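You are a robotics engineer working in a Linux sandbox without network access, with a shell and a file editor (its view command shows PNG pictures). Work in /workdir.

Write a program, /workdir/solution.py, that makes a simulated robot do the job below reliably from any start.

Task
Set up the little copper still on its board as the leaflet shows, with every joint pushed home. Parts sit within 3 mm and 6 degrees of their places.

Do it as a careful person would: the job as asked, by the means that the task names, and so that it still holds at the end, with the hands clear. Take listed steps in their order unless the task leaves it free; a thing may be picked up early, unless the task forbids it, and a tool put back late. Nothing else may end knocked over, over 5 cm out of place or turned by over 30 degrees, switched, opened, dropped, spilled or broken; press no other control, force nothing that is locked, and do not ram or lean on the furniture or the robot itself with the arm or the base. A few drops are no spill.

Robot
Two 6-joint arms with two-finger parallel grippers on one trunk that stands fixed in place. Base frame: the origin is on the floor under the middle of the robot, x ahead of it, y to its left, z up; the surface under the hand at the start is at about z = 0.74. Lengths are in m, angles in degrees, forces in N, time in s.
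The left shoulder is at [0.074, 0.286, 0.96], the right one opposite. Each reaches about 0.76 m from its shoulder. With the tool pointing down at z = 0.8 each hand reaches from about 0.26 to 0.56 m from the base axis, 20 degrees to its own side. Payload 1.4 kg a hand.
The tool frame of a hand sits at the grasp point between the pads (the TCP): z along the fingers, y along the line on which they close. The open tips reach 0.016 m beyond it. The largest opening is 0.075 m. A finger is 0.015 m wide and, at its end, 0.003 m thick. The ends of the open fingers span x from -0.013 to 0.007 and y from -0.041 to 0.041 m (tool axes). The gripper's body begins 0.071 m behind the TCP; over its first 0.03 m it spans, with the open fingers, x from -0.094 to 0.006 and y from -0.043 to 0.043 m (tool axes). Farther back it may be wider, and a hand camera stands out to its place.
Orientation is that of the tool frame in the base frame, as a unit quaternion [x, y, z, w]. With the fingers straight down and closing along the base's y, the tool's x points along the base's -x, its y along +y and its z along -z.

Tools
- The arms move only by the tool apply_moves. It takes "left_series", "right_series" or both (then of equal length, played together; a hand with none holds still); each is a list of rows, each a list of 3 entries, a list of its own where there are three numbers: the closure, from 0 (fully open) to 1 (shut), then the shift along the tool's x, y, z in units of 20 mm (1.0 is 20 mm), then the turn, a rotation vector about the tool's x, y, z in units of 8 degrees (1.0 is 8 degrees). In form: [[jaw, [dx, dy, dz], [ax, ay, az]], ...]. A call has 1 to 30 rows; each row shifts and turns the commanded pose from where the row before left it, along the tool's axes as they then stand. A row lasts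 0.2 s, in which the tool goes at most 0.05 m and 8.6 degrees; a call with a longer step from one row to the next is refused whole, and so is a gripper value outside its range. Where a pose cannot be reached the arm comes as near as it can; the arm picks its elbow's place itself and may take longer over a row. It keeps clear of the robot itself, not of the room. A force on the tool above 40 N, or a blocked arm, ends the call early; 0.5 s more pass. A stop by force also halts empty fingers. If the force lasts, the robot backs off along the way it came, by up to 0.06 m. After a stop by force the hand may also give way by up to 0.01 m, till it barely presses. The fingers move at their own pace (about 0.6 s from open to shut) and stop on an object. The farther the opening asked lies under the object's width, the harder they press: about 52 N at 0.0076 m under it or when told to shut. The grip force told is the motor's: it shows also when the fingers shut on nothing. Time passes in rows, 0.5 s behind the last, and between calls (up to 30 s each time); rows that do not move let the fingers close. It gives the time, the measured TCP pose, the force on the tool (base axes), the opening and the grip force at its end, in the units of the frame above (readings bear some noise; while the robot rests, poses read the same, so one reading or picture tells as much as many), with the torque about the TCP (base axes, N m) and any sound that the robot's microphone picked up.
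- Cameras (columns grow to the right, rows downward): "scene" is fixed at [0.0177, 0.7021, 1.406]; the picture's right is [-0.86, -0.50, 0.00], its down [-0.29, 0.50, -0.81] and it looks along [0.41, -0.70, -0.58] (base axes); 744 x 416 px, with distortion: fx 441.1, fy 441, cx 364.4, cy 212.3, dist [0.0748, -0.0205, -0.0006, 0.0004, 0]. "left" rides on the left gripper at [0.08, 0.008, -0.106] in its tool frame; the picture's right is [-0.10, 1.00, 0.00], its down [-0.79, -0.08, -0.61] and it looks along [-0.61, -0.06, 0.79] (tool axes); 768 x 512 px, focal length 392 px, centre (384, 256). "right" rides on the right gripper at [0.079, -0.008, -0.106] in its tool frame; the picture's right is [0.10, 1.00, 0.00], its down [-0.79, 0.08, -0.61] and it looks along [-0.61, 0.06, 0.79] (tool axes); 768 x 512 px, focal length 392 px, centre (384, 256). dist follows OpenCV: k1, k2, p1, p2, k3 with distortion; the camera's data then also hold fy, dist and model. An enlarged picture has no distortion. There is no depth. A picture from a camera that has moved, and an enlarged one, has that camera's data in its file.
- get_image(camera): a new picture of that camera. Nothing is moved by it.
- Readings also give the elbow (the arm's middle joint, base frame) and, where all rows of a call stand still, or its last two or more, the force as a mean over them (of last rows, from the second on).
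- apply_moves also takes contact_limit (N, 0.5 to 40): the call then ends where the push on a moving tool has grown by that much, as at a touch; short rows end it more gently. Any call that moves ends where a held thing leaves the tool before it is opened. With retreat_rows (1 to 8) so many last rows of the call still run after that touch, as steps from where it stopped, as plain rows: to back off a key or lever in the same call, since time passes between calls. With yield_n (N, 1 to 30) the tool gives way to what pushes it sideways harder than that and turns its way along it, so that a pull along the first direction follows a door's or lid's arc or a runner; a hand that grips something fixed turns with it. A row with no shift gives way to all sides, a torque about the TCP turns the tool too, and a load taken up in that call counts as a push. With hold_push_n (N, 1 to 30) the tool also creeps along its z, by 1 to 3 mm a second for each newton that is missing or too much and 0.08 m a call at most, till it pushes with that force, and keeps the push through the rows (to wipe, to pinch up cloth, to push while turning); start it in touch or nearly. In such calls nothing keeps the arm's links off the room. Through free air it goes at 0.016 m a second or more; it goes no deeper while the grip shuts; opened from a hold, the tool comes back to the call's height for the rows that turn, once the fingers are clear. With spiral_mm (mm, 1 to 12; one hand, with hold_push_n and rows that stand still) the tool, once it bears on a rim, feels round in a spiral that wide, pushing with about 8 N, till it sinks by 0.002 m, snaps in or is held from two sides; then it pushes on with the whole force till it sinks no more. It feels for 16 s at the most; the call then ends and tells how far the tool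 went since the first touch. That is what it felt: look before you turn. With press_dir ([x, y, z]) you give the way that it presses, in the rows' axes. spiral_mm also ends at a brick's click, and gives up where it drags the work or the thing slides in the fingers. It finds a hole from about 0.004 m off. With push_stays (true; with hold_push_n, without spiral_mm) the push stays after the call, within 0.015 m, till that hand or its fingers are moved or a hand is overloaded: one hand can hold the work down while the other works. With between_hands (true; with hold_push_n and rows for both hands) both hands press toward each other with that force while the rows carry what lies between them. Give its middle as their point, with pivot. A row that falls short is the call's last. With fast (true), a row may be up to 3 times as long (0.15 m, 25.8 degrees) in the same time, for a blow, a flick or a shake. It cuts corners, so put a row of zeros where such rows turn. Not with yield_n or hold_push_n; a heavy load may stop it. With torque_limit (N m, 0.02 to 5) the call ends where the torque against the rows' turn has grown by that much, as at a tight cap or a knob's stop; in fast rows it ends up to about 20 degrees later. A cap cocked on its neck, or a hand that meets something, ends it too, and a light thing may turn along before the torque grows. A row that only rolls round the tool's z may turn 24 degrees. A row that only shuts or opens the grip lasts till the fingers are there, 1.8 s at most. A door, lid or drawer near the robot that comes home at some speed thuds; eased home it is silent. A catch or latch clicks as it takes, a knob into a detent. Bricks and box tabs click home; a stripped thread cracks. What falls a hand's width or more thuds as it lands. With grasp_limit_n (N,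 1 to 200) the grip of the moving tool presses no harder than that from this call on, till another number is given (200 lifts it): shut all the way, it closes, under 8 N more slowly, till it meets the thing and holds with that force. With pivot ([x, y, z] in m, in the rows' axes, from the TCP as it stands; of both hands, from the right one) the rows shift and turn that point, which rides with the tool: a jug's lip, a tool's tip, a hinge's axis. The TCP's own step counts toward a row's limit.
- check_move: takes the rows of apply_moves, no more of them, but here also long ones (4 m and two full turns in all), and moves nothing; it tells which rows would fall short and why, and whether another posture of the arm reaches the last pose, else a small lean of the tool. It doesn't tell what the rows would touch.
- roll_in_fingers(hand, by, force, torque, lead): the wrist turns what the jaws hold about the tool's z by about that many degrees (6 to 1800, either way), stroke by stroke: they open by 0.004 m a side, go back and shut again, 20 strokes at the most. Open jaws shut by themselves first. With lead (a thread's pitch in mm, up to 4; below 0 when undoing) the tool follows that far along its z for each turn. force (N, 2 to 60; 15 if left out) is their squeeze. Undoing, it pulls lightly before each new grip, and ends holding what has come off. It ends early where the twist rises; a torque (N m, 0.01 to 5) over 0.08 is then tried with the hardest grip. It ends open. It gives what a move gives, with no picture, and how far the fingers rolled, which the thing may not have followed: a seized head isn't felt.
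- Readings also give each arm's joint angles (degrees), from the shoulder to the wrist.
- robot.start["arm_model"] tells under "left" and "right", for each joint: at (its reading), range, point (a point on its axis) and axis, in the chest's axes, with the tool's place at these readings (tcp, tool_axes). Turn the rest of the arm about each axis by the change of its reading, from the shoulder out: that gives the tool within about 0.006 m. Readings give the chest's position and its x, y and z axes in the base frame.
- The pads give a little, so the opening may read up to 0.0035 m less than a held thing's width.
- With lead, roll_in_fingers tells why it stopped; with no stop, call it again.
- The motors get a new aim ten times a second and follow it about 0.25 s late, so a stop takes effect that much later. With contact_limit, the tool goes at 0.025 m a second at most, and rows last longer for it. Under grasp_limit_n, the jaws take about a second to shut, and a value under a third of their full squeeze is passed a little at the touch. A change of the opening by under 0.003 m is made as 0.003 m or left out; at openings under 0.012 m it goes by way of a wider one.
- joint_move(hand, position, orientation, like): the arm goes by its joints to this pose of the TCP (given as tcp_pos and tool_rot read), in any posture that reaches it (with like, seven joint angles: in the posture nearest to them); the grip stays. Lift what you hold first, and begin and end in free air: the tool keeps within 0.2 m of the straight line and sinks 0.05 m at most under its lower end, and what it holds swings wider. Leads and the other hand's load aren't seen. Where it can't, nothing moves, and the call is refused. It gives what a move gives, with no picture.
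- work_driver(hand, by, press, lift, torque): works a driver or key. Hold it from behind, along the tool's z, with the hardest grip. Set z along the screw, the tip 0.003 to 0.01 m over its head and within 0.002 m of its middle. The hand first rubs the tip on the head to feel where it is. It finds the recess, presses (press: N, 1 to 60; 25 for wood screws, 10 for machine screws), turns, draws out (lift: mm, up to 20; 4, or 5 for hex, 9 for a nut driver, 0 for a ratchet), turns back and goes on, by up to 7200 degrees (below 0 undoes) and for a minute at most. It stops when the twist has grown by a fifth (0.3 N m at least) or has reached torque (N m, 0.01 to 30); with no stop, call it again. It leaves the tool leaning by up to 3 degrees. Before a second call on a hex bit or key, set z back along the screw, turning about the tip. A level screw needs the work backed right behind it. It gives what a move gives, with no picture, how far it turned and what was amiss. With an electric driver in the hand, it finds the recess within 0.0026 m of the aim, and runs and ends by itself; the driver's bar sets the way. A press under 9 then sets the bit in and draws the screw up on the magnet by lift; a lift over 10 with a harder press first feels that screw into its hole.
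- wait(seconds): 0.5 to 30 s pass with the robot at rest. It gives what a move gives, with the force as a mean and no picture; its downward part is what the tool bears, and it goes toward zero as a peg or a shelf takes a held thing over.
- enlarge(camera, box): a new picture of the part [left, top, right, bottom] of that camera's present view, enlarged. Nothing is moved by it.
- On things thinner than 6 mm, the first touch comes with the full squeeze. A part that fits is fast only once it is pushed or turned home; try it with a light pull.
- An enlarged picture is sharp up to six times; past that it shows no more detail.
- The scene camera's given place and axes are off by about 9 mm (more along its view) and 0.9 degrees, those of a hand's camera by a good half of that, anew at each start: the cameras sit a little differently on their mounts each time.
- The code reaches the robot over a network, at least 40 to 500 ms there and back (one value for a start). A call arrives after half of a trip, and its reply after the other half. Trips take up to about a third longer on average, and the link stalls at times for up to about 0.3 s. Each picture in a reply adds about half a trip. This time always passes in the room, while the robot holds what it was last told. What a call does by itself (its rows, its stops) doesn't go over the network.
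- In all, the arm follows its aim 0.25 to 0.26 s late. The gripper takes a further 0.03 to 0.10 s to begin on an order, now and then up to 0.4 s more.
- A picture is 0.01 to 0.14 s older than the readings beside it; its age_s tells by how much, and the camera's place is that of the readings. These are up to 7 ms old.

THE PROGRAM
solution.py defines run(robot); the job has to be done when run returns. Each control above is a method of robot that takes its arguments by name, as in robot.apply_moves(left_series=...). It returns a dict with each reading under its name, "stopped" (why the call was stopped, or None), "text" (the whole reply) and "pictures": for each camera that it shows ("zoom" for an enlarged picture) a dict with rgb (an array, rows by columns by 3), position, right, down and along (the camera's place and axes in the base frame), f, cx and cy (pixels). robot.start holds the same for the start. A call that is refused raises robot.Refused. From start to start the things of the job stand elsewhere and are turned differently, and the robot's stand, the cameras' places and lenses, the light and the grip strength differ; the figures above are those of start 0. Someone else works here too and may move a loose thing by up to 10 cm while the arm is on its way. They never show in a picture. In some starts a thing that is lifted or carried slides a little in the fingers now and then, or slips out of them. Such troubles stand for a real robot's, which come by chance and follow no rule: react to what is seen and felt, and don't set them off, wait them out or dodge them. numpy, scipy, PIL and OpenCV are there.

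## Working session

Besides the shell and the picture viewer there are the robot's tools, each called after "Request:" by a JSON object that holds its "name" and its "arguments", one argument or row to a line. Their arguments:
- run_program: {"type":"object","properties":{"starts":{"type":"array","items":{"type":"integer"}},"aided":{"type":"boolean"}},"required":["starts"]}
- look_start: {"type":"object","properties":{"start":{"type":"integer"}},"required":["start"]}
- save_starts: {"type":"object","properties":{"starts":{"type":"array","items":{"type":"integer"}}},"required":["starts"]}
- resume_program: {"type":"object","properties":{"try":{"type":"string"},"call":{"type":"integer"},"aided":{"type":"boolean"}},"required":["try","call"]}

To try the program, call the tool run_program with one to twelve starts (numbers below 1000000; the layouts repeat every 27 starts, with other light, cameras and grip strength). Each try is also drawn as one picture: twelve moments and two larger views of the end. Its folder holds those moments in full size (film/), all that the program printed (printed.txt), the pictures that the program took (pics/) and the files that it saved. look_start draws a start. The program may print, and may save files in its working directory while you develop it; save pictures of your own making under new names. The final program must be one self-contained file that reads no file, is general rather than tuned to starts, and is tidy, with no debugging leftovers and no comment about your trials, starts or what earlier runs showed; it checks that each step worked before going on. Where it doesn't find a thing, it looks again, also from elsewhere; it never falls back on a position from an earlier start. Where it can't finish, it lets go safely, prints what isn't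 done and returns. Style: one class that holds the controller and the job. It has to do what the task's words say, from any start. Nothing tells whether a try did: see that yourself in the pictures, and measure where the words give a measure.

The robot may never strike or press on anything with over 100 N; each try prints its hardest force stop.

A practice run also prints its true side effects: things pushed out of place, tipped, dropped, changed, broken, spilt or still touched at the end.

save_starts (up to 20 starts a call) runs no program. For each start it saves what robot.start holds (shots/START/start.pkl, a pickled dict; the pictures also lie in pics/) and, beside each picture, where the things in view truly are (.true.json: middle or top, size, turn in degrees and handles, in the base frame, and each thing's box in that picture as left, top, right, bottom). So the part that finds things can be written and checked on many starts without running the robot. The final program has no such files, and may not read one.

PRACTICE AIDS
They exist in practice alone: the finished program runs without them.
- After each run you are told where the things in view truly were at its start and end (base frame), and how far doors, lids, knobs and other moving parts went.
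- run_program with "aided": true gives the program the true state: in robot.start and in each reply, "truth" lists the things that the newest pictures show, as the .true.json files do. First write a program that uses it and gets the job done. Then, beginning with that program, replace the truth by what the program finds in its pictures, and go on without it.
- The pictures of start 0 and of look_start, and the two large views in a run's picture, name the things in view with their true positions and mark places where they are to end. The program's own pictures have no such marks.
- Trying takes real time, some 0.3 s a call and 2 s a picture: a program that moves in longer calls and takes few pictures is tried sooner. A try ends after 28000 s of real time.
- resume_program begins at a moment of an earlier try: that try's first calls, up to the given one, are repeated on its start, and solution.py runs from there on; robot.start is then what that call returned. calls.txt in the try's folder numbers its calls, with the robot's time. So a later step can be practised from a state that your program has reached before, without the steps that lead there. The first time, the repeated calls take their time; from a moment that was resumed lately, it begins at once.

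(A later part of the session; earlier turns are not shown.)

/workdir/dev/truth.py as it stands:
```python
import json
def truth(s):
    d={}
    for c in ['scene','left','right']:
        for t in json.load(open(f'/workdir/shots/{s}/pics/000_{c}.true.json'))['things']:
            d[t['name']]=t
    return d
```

Request:
{"name": "run_program", "arguments": {
  "starts": [0,5,11,16],
  "aided": true
}}

```text
start 0: the program ran to its end; ended at 5 s after 16 calls; force stops 0; side effects: none; picture: runs/005_start0/film.png
truly, at the start (base frame, m): still board middle [0.425, -0.042, 0.754], turned -87.0 degrees; spirit burner middle [0.577, 0.074, 0.758], turned -38.0 degrees; iron furnace middle [0.294, 0.209, 0.766], turned -163.0 degrees; copper boiler middle [0.435, 0.174, 0.778], turned -177.0 degrees; herb sieve middle [0.497, 0.418, 0.756], turned -96.0 degrees; copper dome middle [0.308, 0.345, 0.77], turned 59.0 degrees; tasting cup middle [0.428, -0.507, 0.761], turned 16.0 degrees; tub stand middle [0.352, -0.28, 0.772], turned 95.0 degrees; cooling tub middle [0.531, -0.263, 0.778], turned 37.0 degrees; copper worm middle [0.682, -0.386, 0.781], turned -95.0 degrees; swan neck middle [0.428, -0.369, 0.782], turned 178.0 degrees; thermometer middle [0.274, -0.452, 0.752], turned 17.0 degrees; pipe holder middle [0.429, -0.369, 0.759], turned 178.0 degrees; thermometer holder middle [0.33, -0.475, 0.749], turned -90.0 degrees
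truly, at the end (base frame, m): still board middle [0.425, -0.042, 0.754], turned -87.0 degrees; spirit burner middle [0.577, 0.074, 0.758], turned -38.0 degrees; iron furnace middle [0.294, 0.209, 0.766], turned -163.0 degrees; copper boiler middle [0.435, 0.174, 0.778], turned -177.0 degrees; herb sieve middle [0.497, 0.418, 0.756], turned -96.0 degrees; copper dome middle [0.308, 0.345, 0.77], turned 59.0 degrees; tasting cup middle [0.428, -0.507, 0.761], turned 16.0 degrees; tub stand middle [0.352, -0.28, 0.772], turned 95.0 degrees; cooling tub middle [0.531, -0.263, 0.778], turned 37.0 degrees; copper worm middle [0.682, -0.386, 0.781], turned -95.0 degrees; swan neck middle [0.428, -0.369, 0.782], turned 178.0 degrees
z': [0.74, 0.768]}, {'name': 'spirit burner', 'centre': [0.577, 0.074, 0.758], 'size': [0.044, 0.044, 0.035], 'yaw': -38.0, 'tilt': 0, 'foot_top_z': [0.74, 0.775]}, {'name': 'iron furnace', 'centre': [0.294, 0.209, 0.766], 'size': [0.102, 0.102, 0.052], 'yaw': -163.0, 'tilt': 0, 'foot_top_z': [0.74, 0.792]}, {'name': 'copper boiler', 'centre': [0.435, 0.174, 0.778], 'size': [0.11, 0.11, 0.076], 'yaw': -177.0, 'tilt': 0, 'foot_top_z': [0.74, 0.816]}, {'name': 'herb sieve', 'centre': [0.497, 0.418, 0.756], 'size': [0.048, 0.048, 0.032], 'yaw': -96.0, 'tilt': 0, 'foot_top_z': [0.74, 0.772]}, {'name': 'copper dome', 'centre': [0.308, 0.345, 0.77], 'size': [0.062, 0.062, 0.061], 'yaw': 59.0, 'tilt': 0, 'foot_top_z': [0.74, 0.801]}, {'name': 'tasting cup', 'centre': [0.428, -0.507, 0.761], 'size': [0.04, 0.04, 0.042], 'yaw': 16.0, 'tilt': 0, 'foot_top_z': [0.74, 0.782]}, {'name': 'tub stand', 'centre': [0.352, -0.28, 0.772], 'size': [0.092, 0.058, 0.064], 'yaw': 95.0, 'tilt': 0, 'foot_top_z': [0.74, 0.804]}, {'name': 'cooling tub', 'centre': [0.531, -0.263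, 0.778], 'size': [0.078, 0.078, 0.077], 'yaw': 37.0, 'tilt': 0, 'foot_top_z': [0.74, 0.817]}, {'name': 'copper worm', 'centre': [0.682, -0.386, 0.781], 'size': [0.045, 0.043, 0.082], 'yaw': -95.0, 'tilt': 0, 'foot_top_z': [0.74, 0.822]}, {'name': 'swan neck', 'centre': [0.428, -0.369, 0.782], 'size': [0.145, 0.014, 0.073], 'yaw': 178.0, 'tilt': 0, 'foot_top_z': [0.746, 0.819]}, {'name': 'thermometer', 'centre': [0.274, -0.452, 0.752], 'size': [0.03, 0.03, 0.024], 'yaw': 17.0, 'tilt': 0, 'foot_top_z': [0.74, 0.764]}, {'name': 'thermometer holder', 'centre': [0.33, -0.475, 0.749], 'size': [0.036, 0.036, 0.018], 'yaw': -90.0, 'tilt': 0, 'foot_top_z': [0.74, 0.758]}]
still board 3.60 times; it has an f, cx and cy of its own
spirit burner 6.14 times; it has an f, cx and cy of its own
iron furnace 6.20 times; it has an f, cx and cy of its own
copper boiler 6.14 times; it has an f, cx and cy of its own
herb sieve 6.22 times; it has an f, cx and cy of its own
copper dome 6.26 times; it has an f, cx and cy of its own
tasting cup 6.16 times; it has an f, cx and cy of its own
tub stand 6.14 times; it has an f, cx and cy of its own
cooling tub 6.14 times; it has an f, cx and cy of its own
copper worm 6.17 times; it has an f, cx and cy of its own
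swan neck 6.15 times; it has an f, cx and cy of its own
thermometer 6.16 times; it has an f, cx and cy of its own
thermometer holder 6.16 times; it has an f, cx and cy of its own

start 5: the program ran to its end; ended at 5 s after 16 calls; force stops 0; side effects: none; picture: runs/005_start5/film.png
truly, at the start (base frame, m): still board middle [0.43, -0.038, 0.754], turned -75.0 degrees; spirit burner middle [0.216, -0.014, 0.758], turned -88.0 degrees; iron furnace middle [0.297, 0.289, 0.766], turned 166.0 degrees; copper boiler middle [0.417, 0.506, 0.778], turned -78.0 degrees; herb sieve middle [0.399, 0.179, 0.756], turned 20.0 degrees; copper dome middle [0.435, 0.329, 0.77], turned 55.0 degrees; tasting cup middle [0.374, -0.519, 0.761], turned 75.0 degrees; tub stand middle [0.238, -0.297, 0.772], turned -97.0 degrees; cooling tub middle [0.404, -0.244, 0.778], turned 101.0 degrees; copper worm middle [0.292, -0.488, 0.781], turned 160.0 degrees; swan neck middle [0.44, -0.373, 0.782], turned 162.0 degrees; thermometer middle [0.205, -0.197, 0.752], turned 62.0 degrees; thermometer holder middle [0.28, -0.425, 0.749], turned -90.0 degrees; pipe holder middle [0.441, -0.373, 0.759], turned 162.0 degrees
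truly, at the end (base frame, m): still board middle [0.43, -0.038, 0.754], turned -75.0 degrees; spirit burner middle [0.216, -0.014, 0.758], turned -88.0 degrees; iron furnace middle [0.297, 0.289, 0.766], turned 166.0 degrees; copper boiler middle [0.417, 0.506, 0.778], turned -78.0 degrees; herb sieve middle [0.399, 0.179, 0.756], turned 20.0 degrees; copper dome middle [0.435, 0.329, 0.77], turned 55.0 degrees; tasting cup middle [0.374, -0.519, 0.761], turned 75.0 degrees; tub stand middle [0.238, -0.297, 0.772], turned -97.0 degrees; cooling tub middle [0.404, -0.244, 0.778], turned 101.0 degrees; copper worm middle [0.292, -0.488, 0.781], turned 160.0 degrees; swan neck middle [0.44, -0.373, 0.782], turned 162.0 degrees; thermometer middle [0.205, -0.197, 0.752], turned 62.0 degrees; thermometer holder middle [0.28, -0.425, 0.749], turned -90.0 degrees
z': [0.74, 0.768]}, {'name': 'spirit burner', 'centre': [0.216, -0.014, 0.758], 'size': [0.044, 0.044, 0.035], 'yaw': -88.0, 'tilt': 0, 'foot_top_z': [0.74, 0.775]}, {'name': 'iron furnace', 'centre': [0.297, 0.289, 0.766], 'size': [0.102, 0.102, 0.052], 'yaw': 166.0, 'tilt': 0, 'foot_top_z': [0.74, 0.792]}, {'name': 'copper boiler', 'centre': [0.417, 0.506, 0.778], 'size': [0.11, 0.11, 0.076], 'yaw': -78.0, 'tilt': 0, 'foot_top_z': [0.74, 0.816]}, {'name': 'herb sieve', 'centre': [0.399, 0.179, 0.756], 'size': [0.048, 0.048, 0.032], 'yaw': 20.0, 'tilt': 0, 'foot_top_z': [0.74, 0.772]}, {'name': 'copper dome', 'centre': [0.435, 0.329, 0.77], 'size': [0.062, 0.062, 0.061], 'yaw': 55.0, 'tilt': 0, 'foot_top_z': [0.74, 0.801]}, {'name': 'tasting cup', 'centre': [0.374, -0.519, 0.761], 'size': [0.04, 0.04, 0.042], 'yaw': 75.0, 'tilt': 0, 'foot_top_z': [0.74, 0.782]}, {'name': 'tub stand', 'centre': [0.238, -0.297, 0.772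], 'size': [0.092, 0.058, 0.064], 'yaw': -97.0, 'tilt': 0, 'foot_top_z': [0.74, 0.804]}, {'name': 'cooling tub', 'centre': [0.404, -0.244, 0.778], 'size': [0.078, 0.078, 0.077], 'yaw': 101.0, 'tilt': 0, 'foot_top_z': [0.74, 0.817]}, {'name': 'copper worm', 'centre': [0.292, -0.488, 0.781], 'size': [0.045, 0.043, 0.082], 'yaw': 160.0, 'tilt': 0, 'foot_top_z': [0.74, 0.822]}, {'name': 'swan neck', 'centre': [0.44, -0.373, 0.782], 'size': [0.145, 0.014, 0.073], 'yaw': 162.0, 'tilt': 0, 'foot_top_z': [0.746, 0.819]}, {'name': 'thermometer', 'centre': [0.205, -0.197, 0.752], 'size': [0.03, 0.03, 0.024], 'yaw': 62.0, 'tilt': 0, 'foot_top_z': [0.74, 0.764]}, {'name': 'thermometer holder', 'centre': [0.28, -0.425, 0.749], 'size': [0.036, 0.036, 0.018], 'yaw': -90.0, 'tilt': 0, 'foot_top_z': [0.74, 0.758]}]
still board 3.76 times; it has an f, cx and cy of its own
spirit burner 6.14 times; it has an f, cx and cy of its own
iron furnace 6.15 times; it has an f, cx and cy of its own
copper boiler 6.17 times; it has an f, cx and cy of its own
herb sieve 6.13 times; it has an f, cx and cy of its own
copper dome 6.14 times; it has an f, cx and cy of its own
tasting cup 6.19 times; it has an f, cx and cy of its own
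tub stand 6.16 times; it has an f, cx and cy of its own
cooling tub 6.16 times; it has an f, cx and cy of its own
copper worm 6.19 times; it has an f, cx and cy of its own
swan neck 6.18 times; it has an f, cx and cy of its own
thermometer 6.15 times; it has an f, cx and cy of its own
thermometer holder 6.18 times; it has an f, cx and cy of its own

start 11: the program ran to its end; ended at 6 s after 15 calls; force stops 0; side effects: none; picture: runs/005_start11/film.png
truly, at the start (base frame, m): still board middle [0.361, -0.036, 0.754], turned 83.0 degrees; spirit burner middle [0.379, 0.149, 0.758], turned -17.0 degrees; iron furnace middle [0.455, 0.377, 0.766], turned -164.0 degrees; copper boiler middle [0.569, 0.137, 0.778], turned -93.0 degrees; herb sieve middle [0.519, 0.251, 0.756], turned 22.0 degrees; copper dome middle [0.534, -0.116, 0.77], turned 38.0 degrees; tasting cup middle [0.532, -0.529, 0.761], turned 60.0 degrees; tub stand middle [0.278, -0.251, 0.772], turned -17.0 degrees; cooling tub middle [0.505, -0.236, 0.778], turned 164.0 degrees; copper worm middle [0.613, -0.571, 0.781], turned -44.0 degrees; swan neck middle [0.495, -0.405, 0.782], turned -169.0 degrees; thermometer middle [0.265, -0.333, 0.752], turned 25.0 degrees; pipe holder middle [0.495, -0.405, 0.759], turned -169.0 degrees; thermometer holder middle [0.33, -0.525, 0.749], turned -90.0 degrees; leaflet middle [0.728, -0.181, 0.873], turned -95.0 degrees
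truly, at the end (base frame, m): still board middle [0.361, -0.036, 0.754], turned 83.0 degrees; spirit burner middle [0.379, 0.149, 0.758], turned -17.0 degrees; iron furnace middle [0.455, 0.377, 0.766], turned -164.0 degrees; copper boiler middle [0.569, 0.137, 0.778], turned -93.0 degrees; herb sieve middle [0.519, 0.251, 0.756], turned 22.0 degrees; copper dome middle [0.534, -0.116, 0.77], turned 38.0 degrees; tasting cup middle [0.532, -0.529, 0.761], turned 60.0 degrees; tub stand middle [0.278, -0.251, 0.772], turned -17.0 degrees; cooling tub middle [0.505, -0.236, 0.778], turned 164.0 degrees; copper worm middle [0.613, -0.571, 0.781], turned -44.0 degrees; swan neck middle [0.495, -0.405, 0.782], turned -169.0 degrees; thermometer holder middle [0.33, -0.525, 0.749], turned -90.0 degrees

chest axes: [[1.0, -0.0002, 0.0], [0.0002, 1.0, 0.0], [0.0, 0.0, 1.0]]
[{'name': 'still board', 'centre': [0.361, -0.036, 0.754], 'size': [0.256, 0.124, 0.028], 'yaw': 83.0, 'tilt': 0, 'foot_top_z': [0.74, 0.768]}, {'name': 'spirit burner', 'centre': [0.379, 0.149, 0.758], 'size': [0.044, 0.044, 0.035], 'yaw': -17.0, 'tilt': 0, 'foot_top_z': [0.74, 0.775]}, {'name': 'iron furnace', 'centre': [0.455, 0.377, 0.766], 'size': [0.102, 0.102, 0.052], 'yaw': -164.0, 'tilt': 0, 'foot_top_z': [0.74, 0.792]}, {'name': 'copper boiler', 'centre': [0.569, 0.137, 0.778], 'size': [0.11, 0.11, 0.076], 'yaw': -93.0, 'tilt': 0, 'foot_top_z': [0.74, 0.816]}, {'name': 'herb sieve', 'centre': [0.519, 0.251, 0.756], 'size': [0.048, 0.048, 0.032], 'yaw': 22.0, 'tilt': 0, 'foot_top_z': [0.74, 0.772]}, {'name': 'copper dome', 'centre': [0.534, -0.116, 0.77], 'size': [0.062, 0.062, 0.061], 'yaw': 38.0, 'tilt': 0, 'foot_top_z': [0.74, 0.801]}, {'name': 'tasting cup', 'centre': [0.532, -0.529, 0.761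], 'size': [0.04, 0.04, 0.042], 'yaw': 60.0, 'tilt': 0, 'foot_top_z': [0.74, 0.782]}, {'name': 'tub stand', 'centre': [0.278, -0.251, 0.772], 'size': [0.092, 0.058, 0.064], 'yaw': -17.0, 'tilt': 0, 'foot_top_z': [0.74, 0.804]}, {'name': 'cooling tub', 'centre': [0.505, -0.236, 0.778], 'size': [0.078, 0.078, 0.077], 'yaw': 164.0, 'tilt': 0, 'foot_top_z': [0.74, 0.817]}, {'name': 'copper worm', 'centre': [0.613, -0.571, 0.781], 'size': [0.045, 0.043, 0.082], 'yaw': -44.0, 'tilt': 0, 'foot_top_z': [0.74, 0.822]}, {'name': 'swan neck', 'centre': [0.495, -0.405, 0.782], 'size': [0.145, 0.014, 0.073], 'yaw': -169.0, 'tilt': 0, 'foot_top_z': [0.746, 0.819]}, {'name': 'thermometer holder', 'centre': [0.33, -0.525, 0.749], 'size': [0.036, 0.036, 0.018], 'yaw': -90.0, 'tilt': 0, 'foot_top_z': [0.74, 0.758]}]
still board 2.96 times; it has an f, cx and cy of its own
spirit burner 6.16 times; it has an f, cx and cy of its own
iron furnace 6.19 times; it has an f, cx and cy of its own
copper boiler 6.16 times; it has an f, cx and cy of its own
herb sieve 6.17 times; it has an f, cx and cy of its own
copper dome 6.14 times; it has an f, cx and cy of its own
tasting cup 6.16 times; it has an f, cx and cy of its own
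tub stand 6.15 times; it has an f, cx and cy of its own
cooling tub 6.13 times; it has an f, cx and cy of its own
copper worm 6.16 times; it has an f, cx and cy of its own
swan neck 4.35 times; it has an f, cx and cy of its own
thermometer holder 7.58 times; it has an f, cx and cy of its own

start 16: the program ran to its end; ended at 5 s after 15 calls; force stops 0; side effects: none; picture: runs/005_start16/film.png
truly, at the start (base frame, m): still board middle [0.475, -0.034, 0.754], turned -8.0 degrees; spirit burner middle [0.413, 0.186, 0.758], turned -138.0 degrees; iron furnace middle [0.394, 0.382, 0.766], turned 166.0 degrees; copper boiler middle [0.563, 0.319, 0.778], turned -126.0 degrees; herb sieve middle [0.543, 0.467, 0.756], turned -116.0 degrees; copper dome middle [0.564, 0.121, 0.77], turned -43.0 degrees; tasting cup middle [0.33, -0.308, 0.761], turned 168.0 degrees; tub stand middle [0.684, 0.006, 0.772], turned -79.0 degrees; cooling tub middle [0.515, -0.476, 0.778], turned 95.0 degrees; copper worm middle [0.363, -0.198, 0.781], turned -37.0 degrees; swan neck middle [0.636, -0.294, 0.782], turned 146.0 degrees; thermometer middle [0.505, -0.344, 0.752], turned -133.0 degrees; thermometer holder middle [0.43, -0.425, 0.749], turned -90.0 degrees; pipe holder middle [0.637, -0.295, 0.759], turned 146.0 degrees
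truly, at the end (base frame, m): still board middle [0.475, -0.034, 0.754], turned -8.0 degrees; spirit burner middle [0.413, 0.186, 0.758], turned -138.0 degrees; iron furnace middle [0.394, 0.382, 0.766], turned 166.0 degrees; copper boiler middle [0.563, 0.319, 0.778], turned -126.0 degrees; herb sieve middle [0.543, 0.467, 0.756], turned -116.0 degrees; copper dome middle [0.564, 0.121, 0.77], turned -43.0 degrees; tasting cup middle [0.33, -0.308, 0.761], turned 168.0 degrees; tub stand middle [0.684, 0.006, 0.772], turned -79.0 degrees; cooling tub middle [0.515, -0.476, 0.778], turned 95.0 degrees; copper worm middle [0.363, -0.198, 0.781], turned -37.0 degrees; swan neck middle [0.636, -0.294, 0.782], turned 146.0 degrees; thermometer middle [0.505, -0.344, 0.752], turned -133.0 degrees
-0.0001, 0.96]
chest axes: [[1.0, -0.0001, 0.0], [0.0001, 1.0, 0.0], [0.0, 0.0, 1.0]]
[{'name': 'still board', 'centre': [0.475, -0.034, 0.754], 'size': [0.256, 0.124, 0.028], 'yaw': -8.0, 'tilt': 0, 'foot_top_z': [0.74, 0.768]}, {'name': 'spirit burner', 'centre': [0.413, 0.186, 0.758], 'size': [0.044, 0.044, 0.035], 'yaw': -138.0, 'tilt': 0, 'foot_top_z': [0.74, 0.775]}, {'name': 'iron furnace', 'centre': [0.394, 0.382, 0.766], 'size': [0.102, 0.102, 0.052], 'yaw': 166.0, 'tilt': 0, 'foot_top_z': [0.74, 0.792]}, {'name': 'copper boiler', 'centre': [0.563, 0.319, 0.778], 'size': [0.11, 0.11, 0.076], 'yaw': -126.0, 'tilt': 0, 'foot_top_z': [0.74, 0.816]}, {'name': 'herb sieve', 'centre': [0.543, 0.467, 0.756], 'size': [0.048, 0.048, 0.032], 'yaw': -116.0, 'tilt': 0, 'foot_top_z': [0.74, 0.772]}, {'name': 'copper dome', 'centre': [0.564, 0.121, 0.77], 'size': [0.062, 0.062, 0.061], 'yaw': -43.0, 'tilt': 0, 'foot_top_z': [0.74, 0.801]}, {'name': 'tasting cup', 'centre': [0.33, -0.308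, 0.761], 'size': [0.04, 0.04, 0.042], 'yaw': 168.0, 'tilt': 0, 'foot_top_z': [0.74, 0.782]}, {'name': 'tub stand', 'centre': [0.684, 0.006, 0.772], 'size': [0.092, 0.058, 0.064], 'yaw': -79.0, 'tilt': 0, 'foot_top_z': [0.74, 0.804]}, {'name': 'cooling tub', 'centre': [0.515, -0.476, 0.778], 'size': [0.078, 0.078, 0.077], 'yaw': 95.0, 'tilt': 0, 'foot_top_z': [0.74, 0.817]}, {'name': 'copper worm', 'centre': [0.363, -0.198, 0.781], 'size': [0.045, 0.043, 0.082], 'yaw': -37.0, 'tilt': 0, 'foot_top_z': [0.74, 0.822]}, {'name': 'swan neck', 'centre': [0.636, -0.294, 0.782], 'size': [0.145, 0.014, 0.073], 'yaw': 146.0, 'tilt': 0, 'foot_top_z': [0.746, 0.819]}, {'name': 'thermometer', 'centre': [0.505, -0.344, 0.752], 'size': [0.03, 0.03, 0.024], 'yaw': -133.0, 'tilt': 0, 'foot_top_z': [0.74, 0.764]}]
still board 4.10 times; it has an f, cx and cy of its own
spirit burner 6.14 times; it has an f, cx and cy of its own
iron furnace 6.23 times; it has an f, cx and cy of its own
copper boiler 6.17 times; it has an f, cx and cy of its own
herb sieve 6.26 times; it has an f, cx and cy of its own
copper dome 6.13 times; it has an f, cx and cy of its own
tasting cup 6.19 times; it has an f, cx and cy of its own
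tub stand 6.14 times; it has an f, cx and cy of its own
cooling tub 6.29 times; it has an f, cx and cy of its own
copper worm 6.17 times; it has an f, cx and cy of its own
swan neck 6.21 times; it has an f, cx and cy of its own
thermometer 6.23 times; it has an f, cx and cy of its own
```

```bash
cd /workdir; ls runs
```

```text
002_start1
003_start0
004_start0
005_start0
005_start11
005_start16
005_start5
```

```bash
cd /workdir; cat > dev/sheet.py <<'EOF'
import sys
from PIL import Image, ImageDraw
def sheet(files,out,cols=3,crop=None,scale=1.0):
    ims=[Image.open(f).convert('RGB') for f in files]
    if crop: ims=[im.crop(crop) for im in ims]
    if scale!=1: ims=[im.resize((int(im.width*scale),int(im.height*scale)),Image.LANCZOS) for im in ims]
    w=max(i.width for i in ims);h=max(i.height for i in ims)
    W=Image.new('RGB',(w*cols,h*((len(ims)+cols-1)//cols)))
    for i,im in enumerate(ims):
        W.paste(im,((i%cols)*w,(i//cols)*h)); ImageDraw.Draw(W).text(((i%cols)*w+2,(i//cols)*h+2),files[i].split('/')[-1][:-4],fill=(255,255,0))
    W.save(out)
if __name__=='__main__':
    sheet(sys.argv[4:],sys.argv[1],int(sys.argv[2]),None,float(sys.argv[3]))
EOF
python3 - <<'EOF'
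import sys,glob; sys.path.insert(0,'dev')
from sheet import sheet
for s in (0,5,11,16):
    sheet(sorted(glob.glob(f'runs/005_start{s}/pics/*zoom.png'))[:12],f'pics/gal{s}.png',4,(164,0,580,416))
EOF
```

```text
(no output)
```

View /workdir/pics/gal11.png

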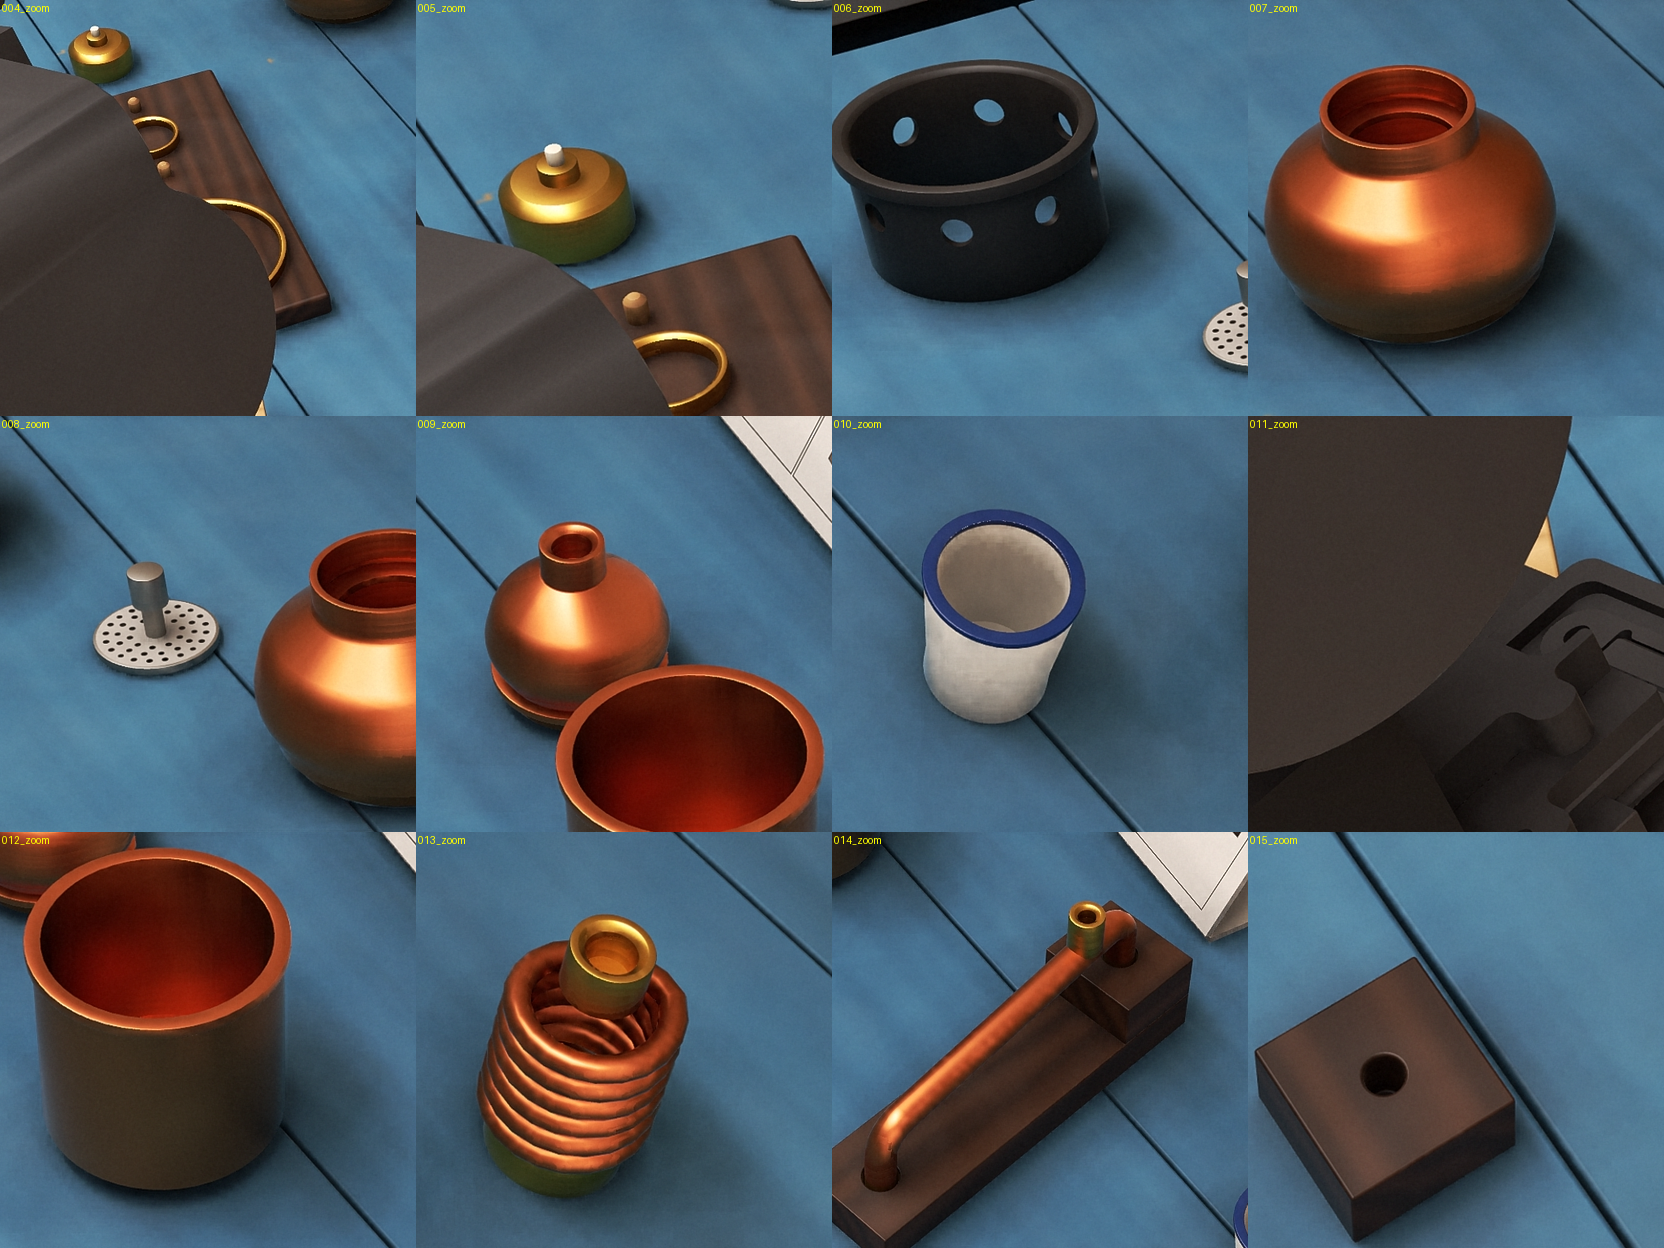

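View /workdir/pics/gal16.png

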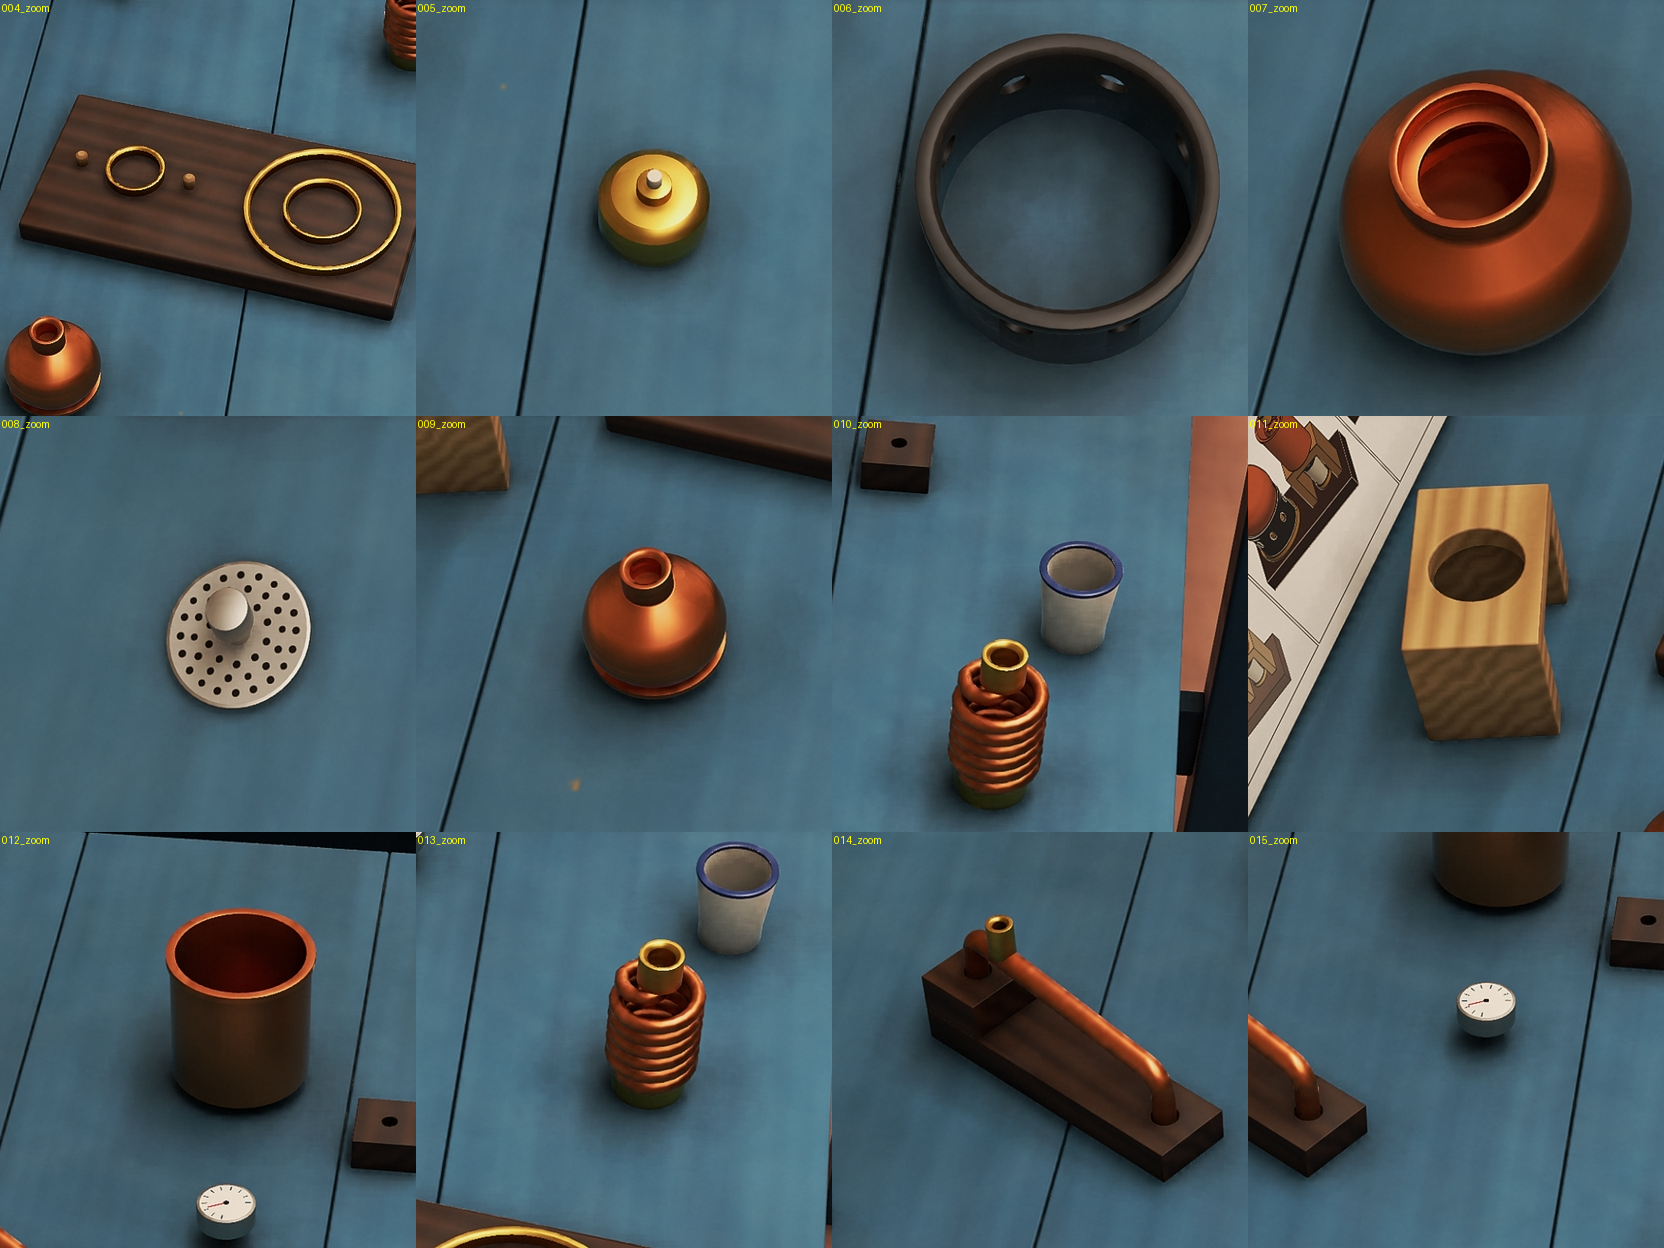

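```bash
cd /workdir; python3 - <<'EOF'
import sys,json,pickle; sys.path.insert(0,'dev')
from truth import truth
import numpy as np
from scipy.spatial.transform import Rotation as Rot
np.set_printoptions(precision=4,suppress=True,linewidth=150)
# zero-pose geometry of the arms
for h in ('left','right'):
  acc=[]
  for s in range(20):
    m=pickle.load(open(f'shots/{s}/start.pkl','rb'))['arm_model'][h]
    P=np.array(m['point']);A=np.array(m['axis']);tcp=np.array(m['tcp']);T=np.array(m['tool_axes']).T
    q=np.radians(np.array([0,0,0,90,0,90,0])-np.array(m['at']))
    for j in range(6,-1,-1):
        if j==2: continue
        R=Rot.from_rotvec(A[j]*q[j]).as_matrix()
        for k in range(j+1,7):
            P[k]=P[j]+R@(P[k]-P[j]);A[k]=R@A[k]
        tcp=P[j]+R@(tcp-P[j]);T=R@T
    acc.append(np.r_[P.ravel(),A.ravel(),tcp,T.ravel()])
  acc=np.array(acc);mu=acc.mean(0)
  print(h,'max sd',acc.std(0).max());print(np.c_[mu[:21].reshape(7,3),mu[21:42].reshape(7,3)]);print(mu[42:45]);print(mu[45:].reshape(3,3))
for s in range(20):
    t=truth(s); out=[]
    for n,v in t.items():
        if n in('leaflet','thermometer holder','pipe holder') or 'bottle' in n: continue
        c=v['centre']; d=min(np.hypot(c[0]-.06,c[1]-y) for y in(.3,-.3))
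        if d>0.55 or d<0.2: out.append(f'{n.split()[-1]} {d:.2f}')
    b=t['still board'];a=np.radians(b['yaw']);u=np.array([np.cos(a),np.sin(a)])
    print(s,[[round(float(np.hypot(*(np.array(b['centre'][:2])+k*u-[.06,y]))),2) for y in(.3,-.3)] for k in(-.065,.07)],out)
EOF
```

```text
left max sd 0.00010288557485889965
[[ 0.06    0.3    -0.0409  0.      0.     -1.    ]
 [ 0.08    0.3    -0.     -0.      1.      0.    ]
 [ 0.08    0.3    -0.      0.      0.      0.    ]
 [ 0.08    0.3     0.264  -0.      1.     -0.    ]
 [ 0.325   0.3     0.324  -0.      1.     -0.    ]
 [ 0.399   0.3     0.3635  0.     -0.      1.    ]
 [ 0.4343  0.3     0.324  -1.     -0.      0.    ]]
[0.5653 0.3    0.28  ]
[[-0. -0.  1.]
 [-0.  1.  0.]
 [-1. -0. -0.]]
right max sd 7.895658744220485e-05
[[ 0.06   -0.3    -0.0409  0.      0.      1.    ]
 [ 0.08   -0.3    -0.     -0.      1.      0.    ]
 [ 0.08   -0.3    -0.      0.      0.      0.    ]
 [ 0.08   -0.3     0.264  -0.      1.     -0.    ]
 [ 0.325  -0.3     0.324  -0.      1.     -0.    ]
 [ 0.399  -0.3     0.3635  0.     -0.     -1.    ]
 [ 0.4343 -0.3     0.324   1.      0.      0.    ]]
[ 0.5653 -0.3     0.28  ]
[[ 0. -0.  1.]
 [-0.  1.  0.]
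 [-1.  0.  0.]]
0 [[0.46, 0.48], [0.55, 0.41]] ['burner 0.56', 'worm 0.63']
1 [[0.56, 0.38], [0.54, 0.24]] ['tub 0.57']
2 [[0.48, 0.38], [0.53, 0.52]] ['burner 0.16', 'thermometer 0.18']
3 [[0.51, 0.5], [0.59, 0.42]] ['dome 0.59', 'tub 0.56', 'worm 0.63']
4 [[0.59, 0.39], [0.48, 0.44]] ['burner 0.57', 'stand 0.57']
5 [[0.45, 0.48], [0.56, 0.43]] ['stand 0.18', 'thermometer 0.18']
6 [[0.42, 0.62], [0.31, 0.52]] ['sieve 0.59', 'stand 0.60', 'thermometer 0.72']
7 [[0.4, 0.44], [0.5, 0.34]] ['sieve 0.19']
8 [[0.43, 0.48], [0.31, 0.43]] ['stand 0.19', 'tub 0.59', 'worm 0.16']
9 [[0.54, 0.49], [0.46, 0.57]] []
10 [[0.54, 0.29], [0.46, 0.39]] ['boiler 0.57', 'stand 0.63']
11 [[0.5, 0.35], [0.41, 0.45]] ['worm 0.62']
12 [[0.53, 0.47], [0.63, 0.59]] ['burner 0.69', 'stand 0.61']
13 [[0.49, 0.53], [0.44, 0.4]] ['cup 0.59']
14 [[0.48, 0.4], [0.59, 0.34]] ['sieve 0.15', 'dome 0.17', 'worm 0.20']
15 [[0.46, 0.57], [0.54, 0.49]] ['tub 0.59']
16 [[0.48, 0.45], [0.59, 0.55]] ['stand 0.69', 'neck 0.58']
17 [[0.54, 0.46], [0.49, 0.56]] []
18 [[0.49, 0.46], [0.59, 0.39]] ['cup 0.57', 'tub 0.58']
19 [[0.5, 0.35], [0.5, 0.48]] ['tub 0.63']
```

```bash
cd /workdir; cat > solution.py <<'EOF'
import numpy as np, json
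from scipy.spatial.transform import Rotation as Rot
def run(robot):
    f=open("log.txt","w")
    def show(tag,r,h="left"):
        print(tag,"t",r["t"],r[h+"_tcp_pos"],np.round((Rot.from_quat(r[h+"_tool_rot"])*Rot.from_quat([0,1,0,0]).inv()).as_rotvec(degrees=True),2),r[h+"_contact_force"],r.get(h+"_mean force"),r[h+"_joint angles"],r["stopped"],file=f)
    R = Rot.from_quat([0,1,0,0])
    Rl=Rot.from_euler('y',-20,degrees=True)*R
    r = robot.joint_move(hand="left", position=[0.45,0.32,0.90], orientation=list(R.as_quat())); show("jm",r)
    r = robot.wait(seconds=1); show("wait",r)
    r = robot.wait(seconds=2); show("wait",r)
    def mv(d,n=1,rot=(0,0,0),**k):
        return robot.apply_moves(left_series=[[0,[x/20/n for x in d],[x/8/n for x in rot]]]*n,**k)
    for ax in range(3):
        for sg in (1,1,1,1,-1,-1,-1,-1):
            d=[0,0,0]; d[ax]=sg*1.0
            show(f"step {d}",mv(d))
    for d in ([60,0,0],[-60,0,0],[0,60,0],[0,-60,0],[0,0,-60],[0,0,60]):
        show(f"big {d}",mv(d,3)); show("  wait",robot.wait(seconds=0.5))
    for rot in ([1,0,0],[-1,0,0],[0,1,0],[0,-1,0],[0,0,1],[0,0,-1]):
        show(f"rot {rot}",mv([0,0,0],1,rot))
    show("down",mv([0,0,110],6))
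    r=mv([0,0,50],25,contact_limit=6); show("touch",r); print(r["text"],file=f)
    show("  wait",robot.wait(seconds=1))
    for i in range(6):
        show("push 2",mv([0,0,2],1)); show("  wait",robot.wait(seconds=.5))
    show("up",mv([0,0,-50],3))
    r=robot.check_move(left_series=[[0,[0,0,-5],[0,0,0]],[0,[12,0,0],[0,0,0]],[0,[0,0,5],[0,0,0]],[0,[-25,0,0],[0,0,0]]]); print(r,file=f)
    r = robot.joint_move(hand="left", position=[0.40,0.10,0.98], orientation=list(R.as_quat())); show("jm",r)
    Rr=Rot.from_euler('z',80,degrees=True)*Rot.from_euler('y',-70,degrees=True)*R
    try:
        r = robot.joint_move(hand="right", position=[0.40,-0.10,1.09], orientation=list(Rr.as_quat())); show("jm",r,"right")
    except robot.Refused as e: print(e,file=f)
    robot.get_image(camera="right")
    robot.get_image(camera="scene")
    robot.enlarge(camera="scene",box=[300,0,520,260])
    f.close()
EOF
```

```text
(no output)
```

Request:
{"name": "run_program", "arguments": {
  "starts": [0]
}}

```text
start 0: the program ran to its end; ended at 65 s after 67 calls; force stops 0; side effects: none; picture: runs/006_start0/film.png
truly, at the start (base frame, m): still board middle [0.425, -0.042, 0.754], turned -87.0 degrees; spirit burner middle [0.577, 0.074, 0.758], turned -38.0 degrees; iron furnace middle [0.294, 0.209, 0.766], turned -163.0 degrees; copper boiler middle [0.435, 0.174, 0.778], turned -177.0 degrees; herb sieve middle [0.497, 0.418, 0.756], turned -96.0 degrees; copper dome middle [0.308, 0.345, 0.77], turned 59.0 degrees; tasting cup middle [0.428, -0.507, 0.761], turned 16.0 degrees; tub stand middle [0.352, -0.28, 0.772], turned 95.0 degrees; cooling tub middle [0.531, -0.263, 0.778], turned 37.0 degrees; copper worm middle [0.682, -0.386, 0.781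], turned -95.0 degrees; swan neck middle [0.428, -0.369, 0.782], turned 178.0 degrees; thermometer middle [0.274, -0.452, 0.752], turned 17.0 degrees; pipe holder middle [0.429, -0.369, 0.759], turned 178.0 degrees; thermometer holder middle [0.33, -0.475, 0.749], turned -90.0 degrees
truly, at the end (base frame, m): still board middle [0.425, -0.042, 0.754], turned -87.0 degrees; spirit burner middle [0.577, 0.074, 0.758], turned -38.0 degrees; iron furnace middle [0.294, 0.209, 0.766], turned -163.0 degrees; copper boiler middle [0.435, 0.174, 0.778], turned -177.0 degrees; herb sieve middle [0.497, 0.418, 0.756], turned -96.0 degrees; copper dome middle [0.308, 0.345, 0.77], turned 59.0 degrees; tasting cup middle [0.428, -0.507, 0.761], turned 16.0 degrees; tub stand middle [0.352, -0.28, 0.772], turned 95.0 degrees; cooling tub middle [0.531, -0.263, 0.778], turned 37.0 degrees; copper worm middle [0.682, -0.386, 0.781], turned -95.0 degrees; thermometer middle [0.274, -0.452, 0.752], turned 17.0 degrees; leaflet middle [0.742, -0.023, 0.873], turned -88.0 degrees; pipe holder middle [0.429, -0.369, 0.759], turned 178.0 degrees
```

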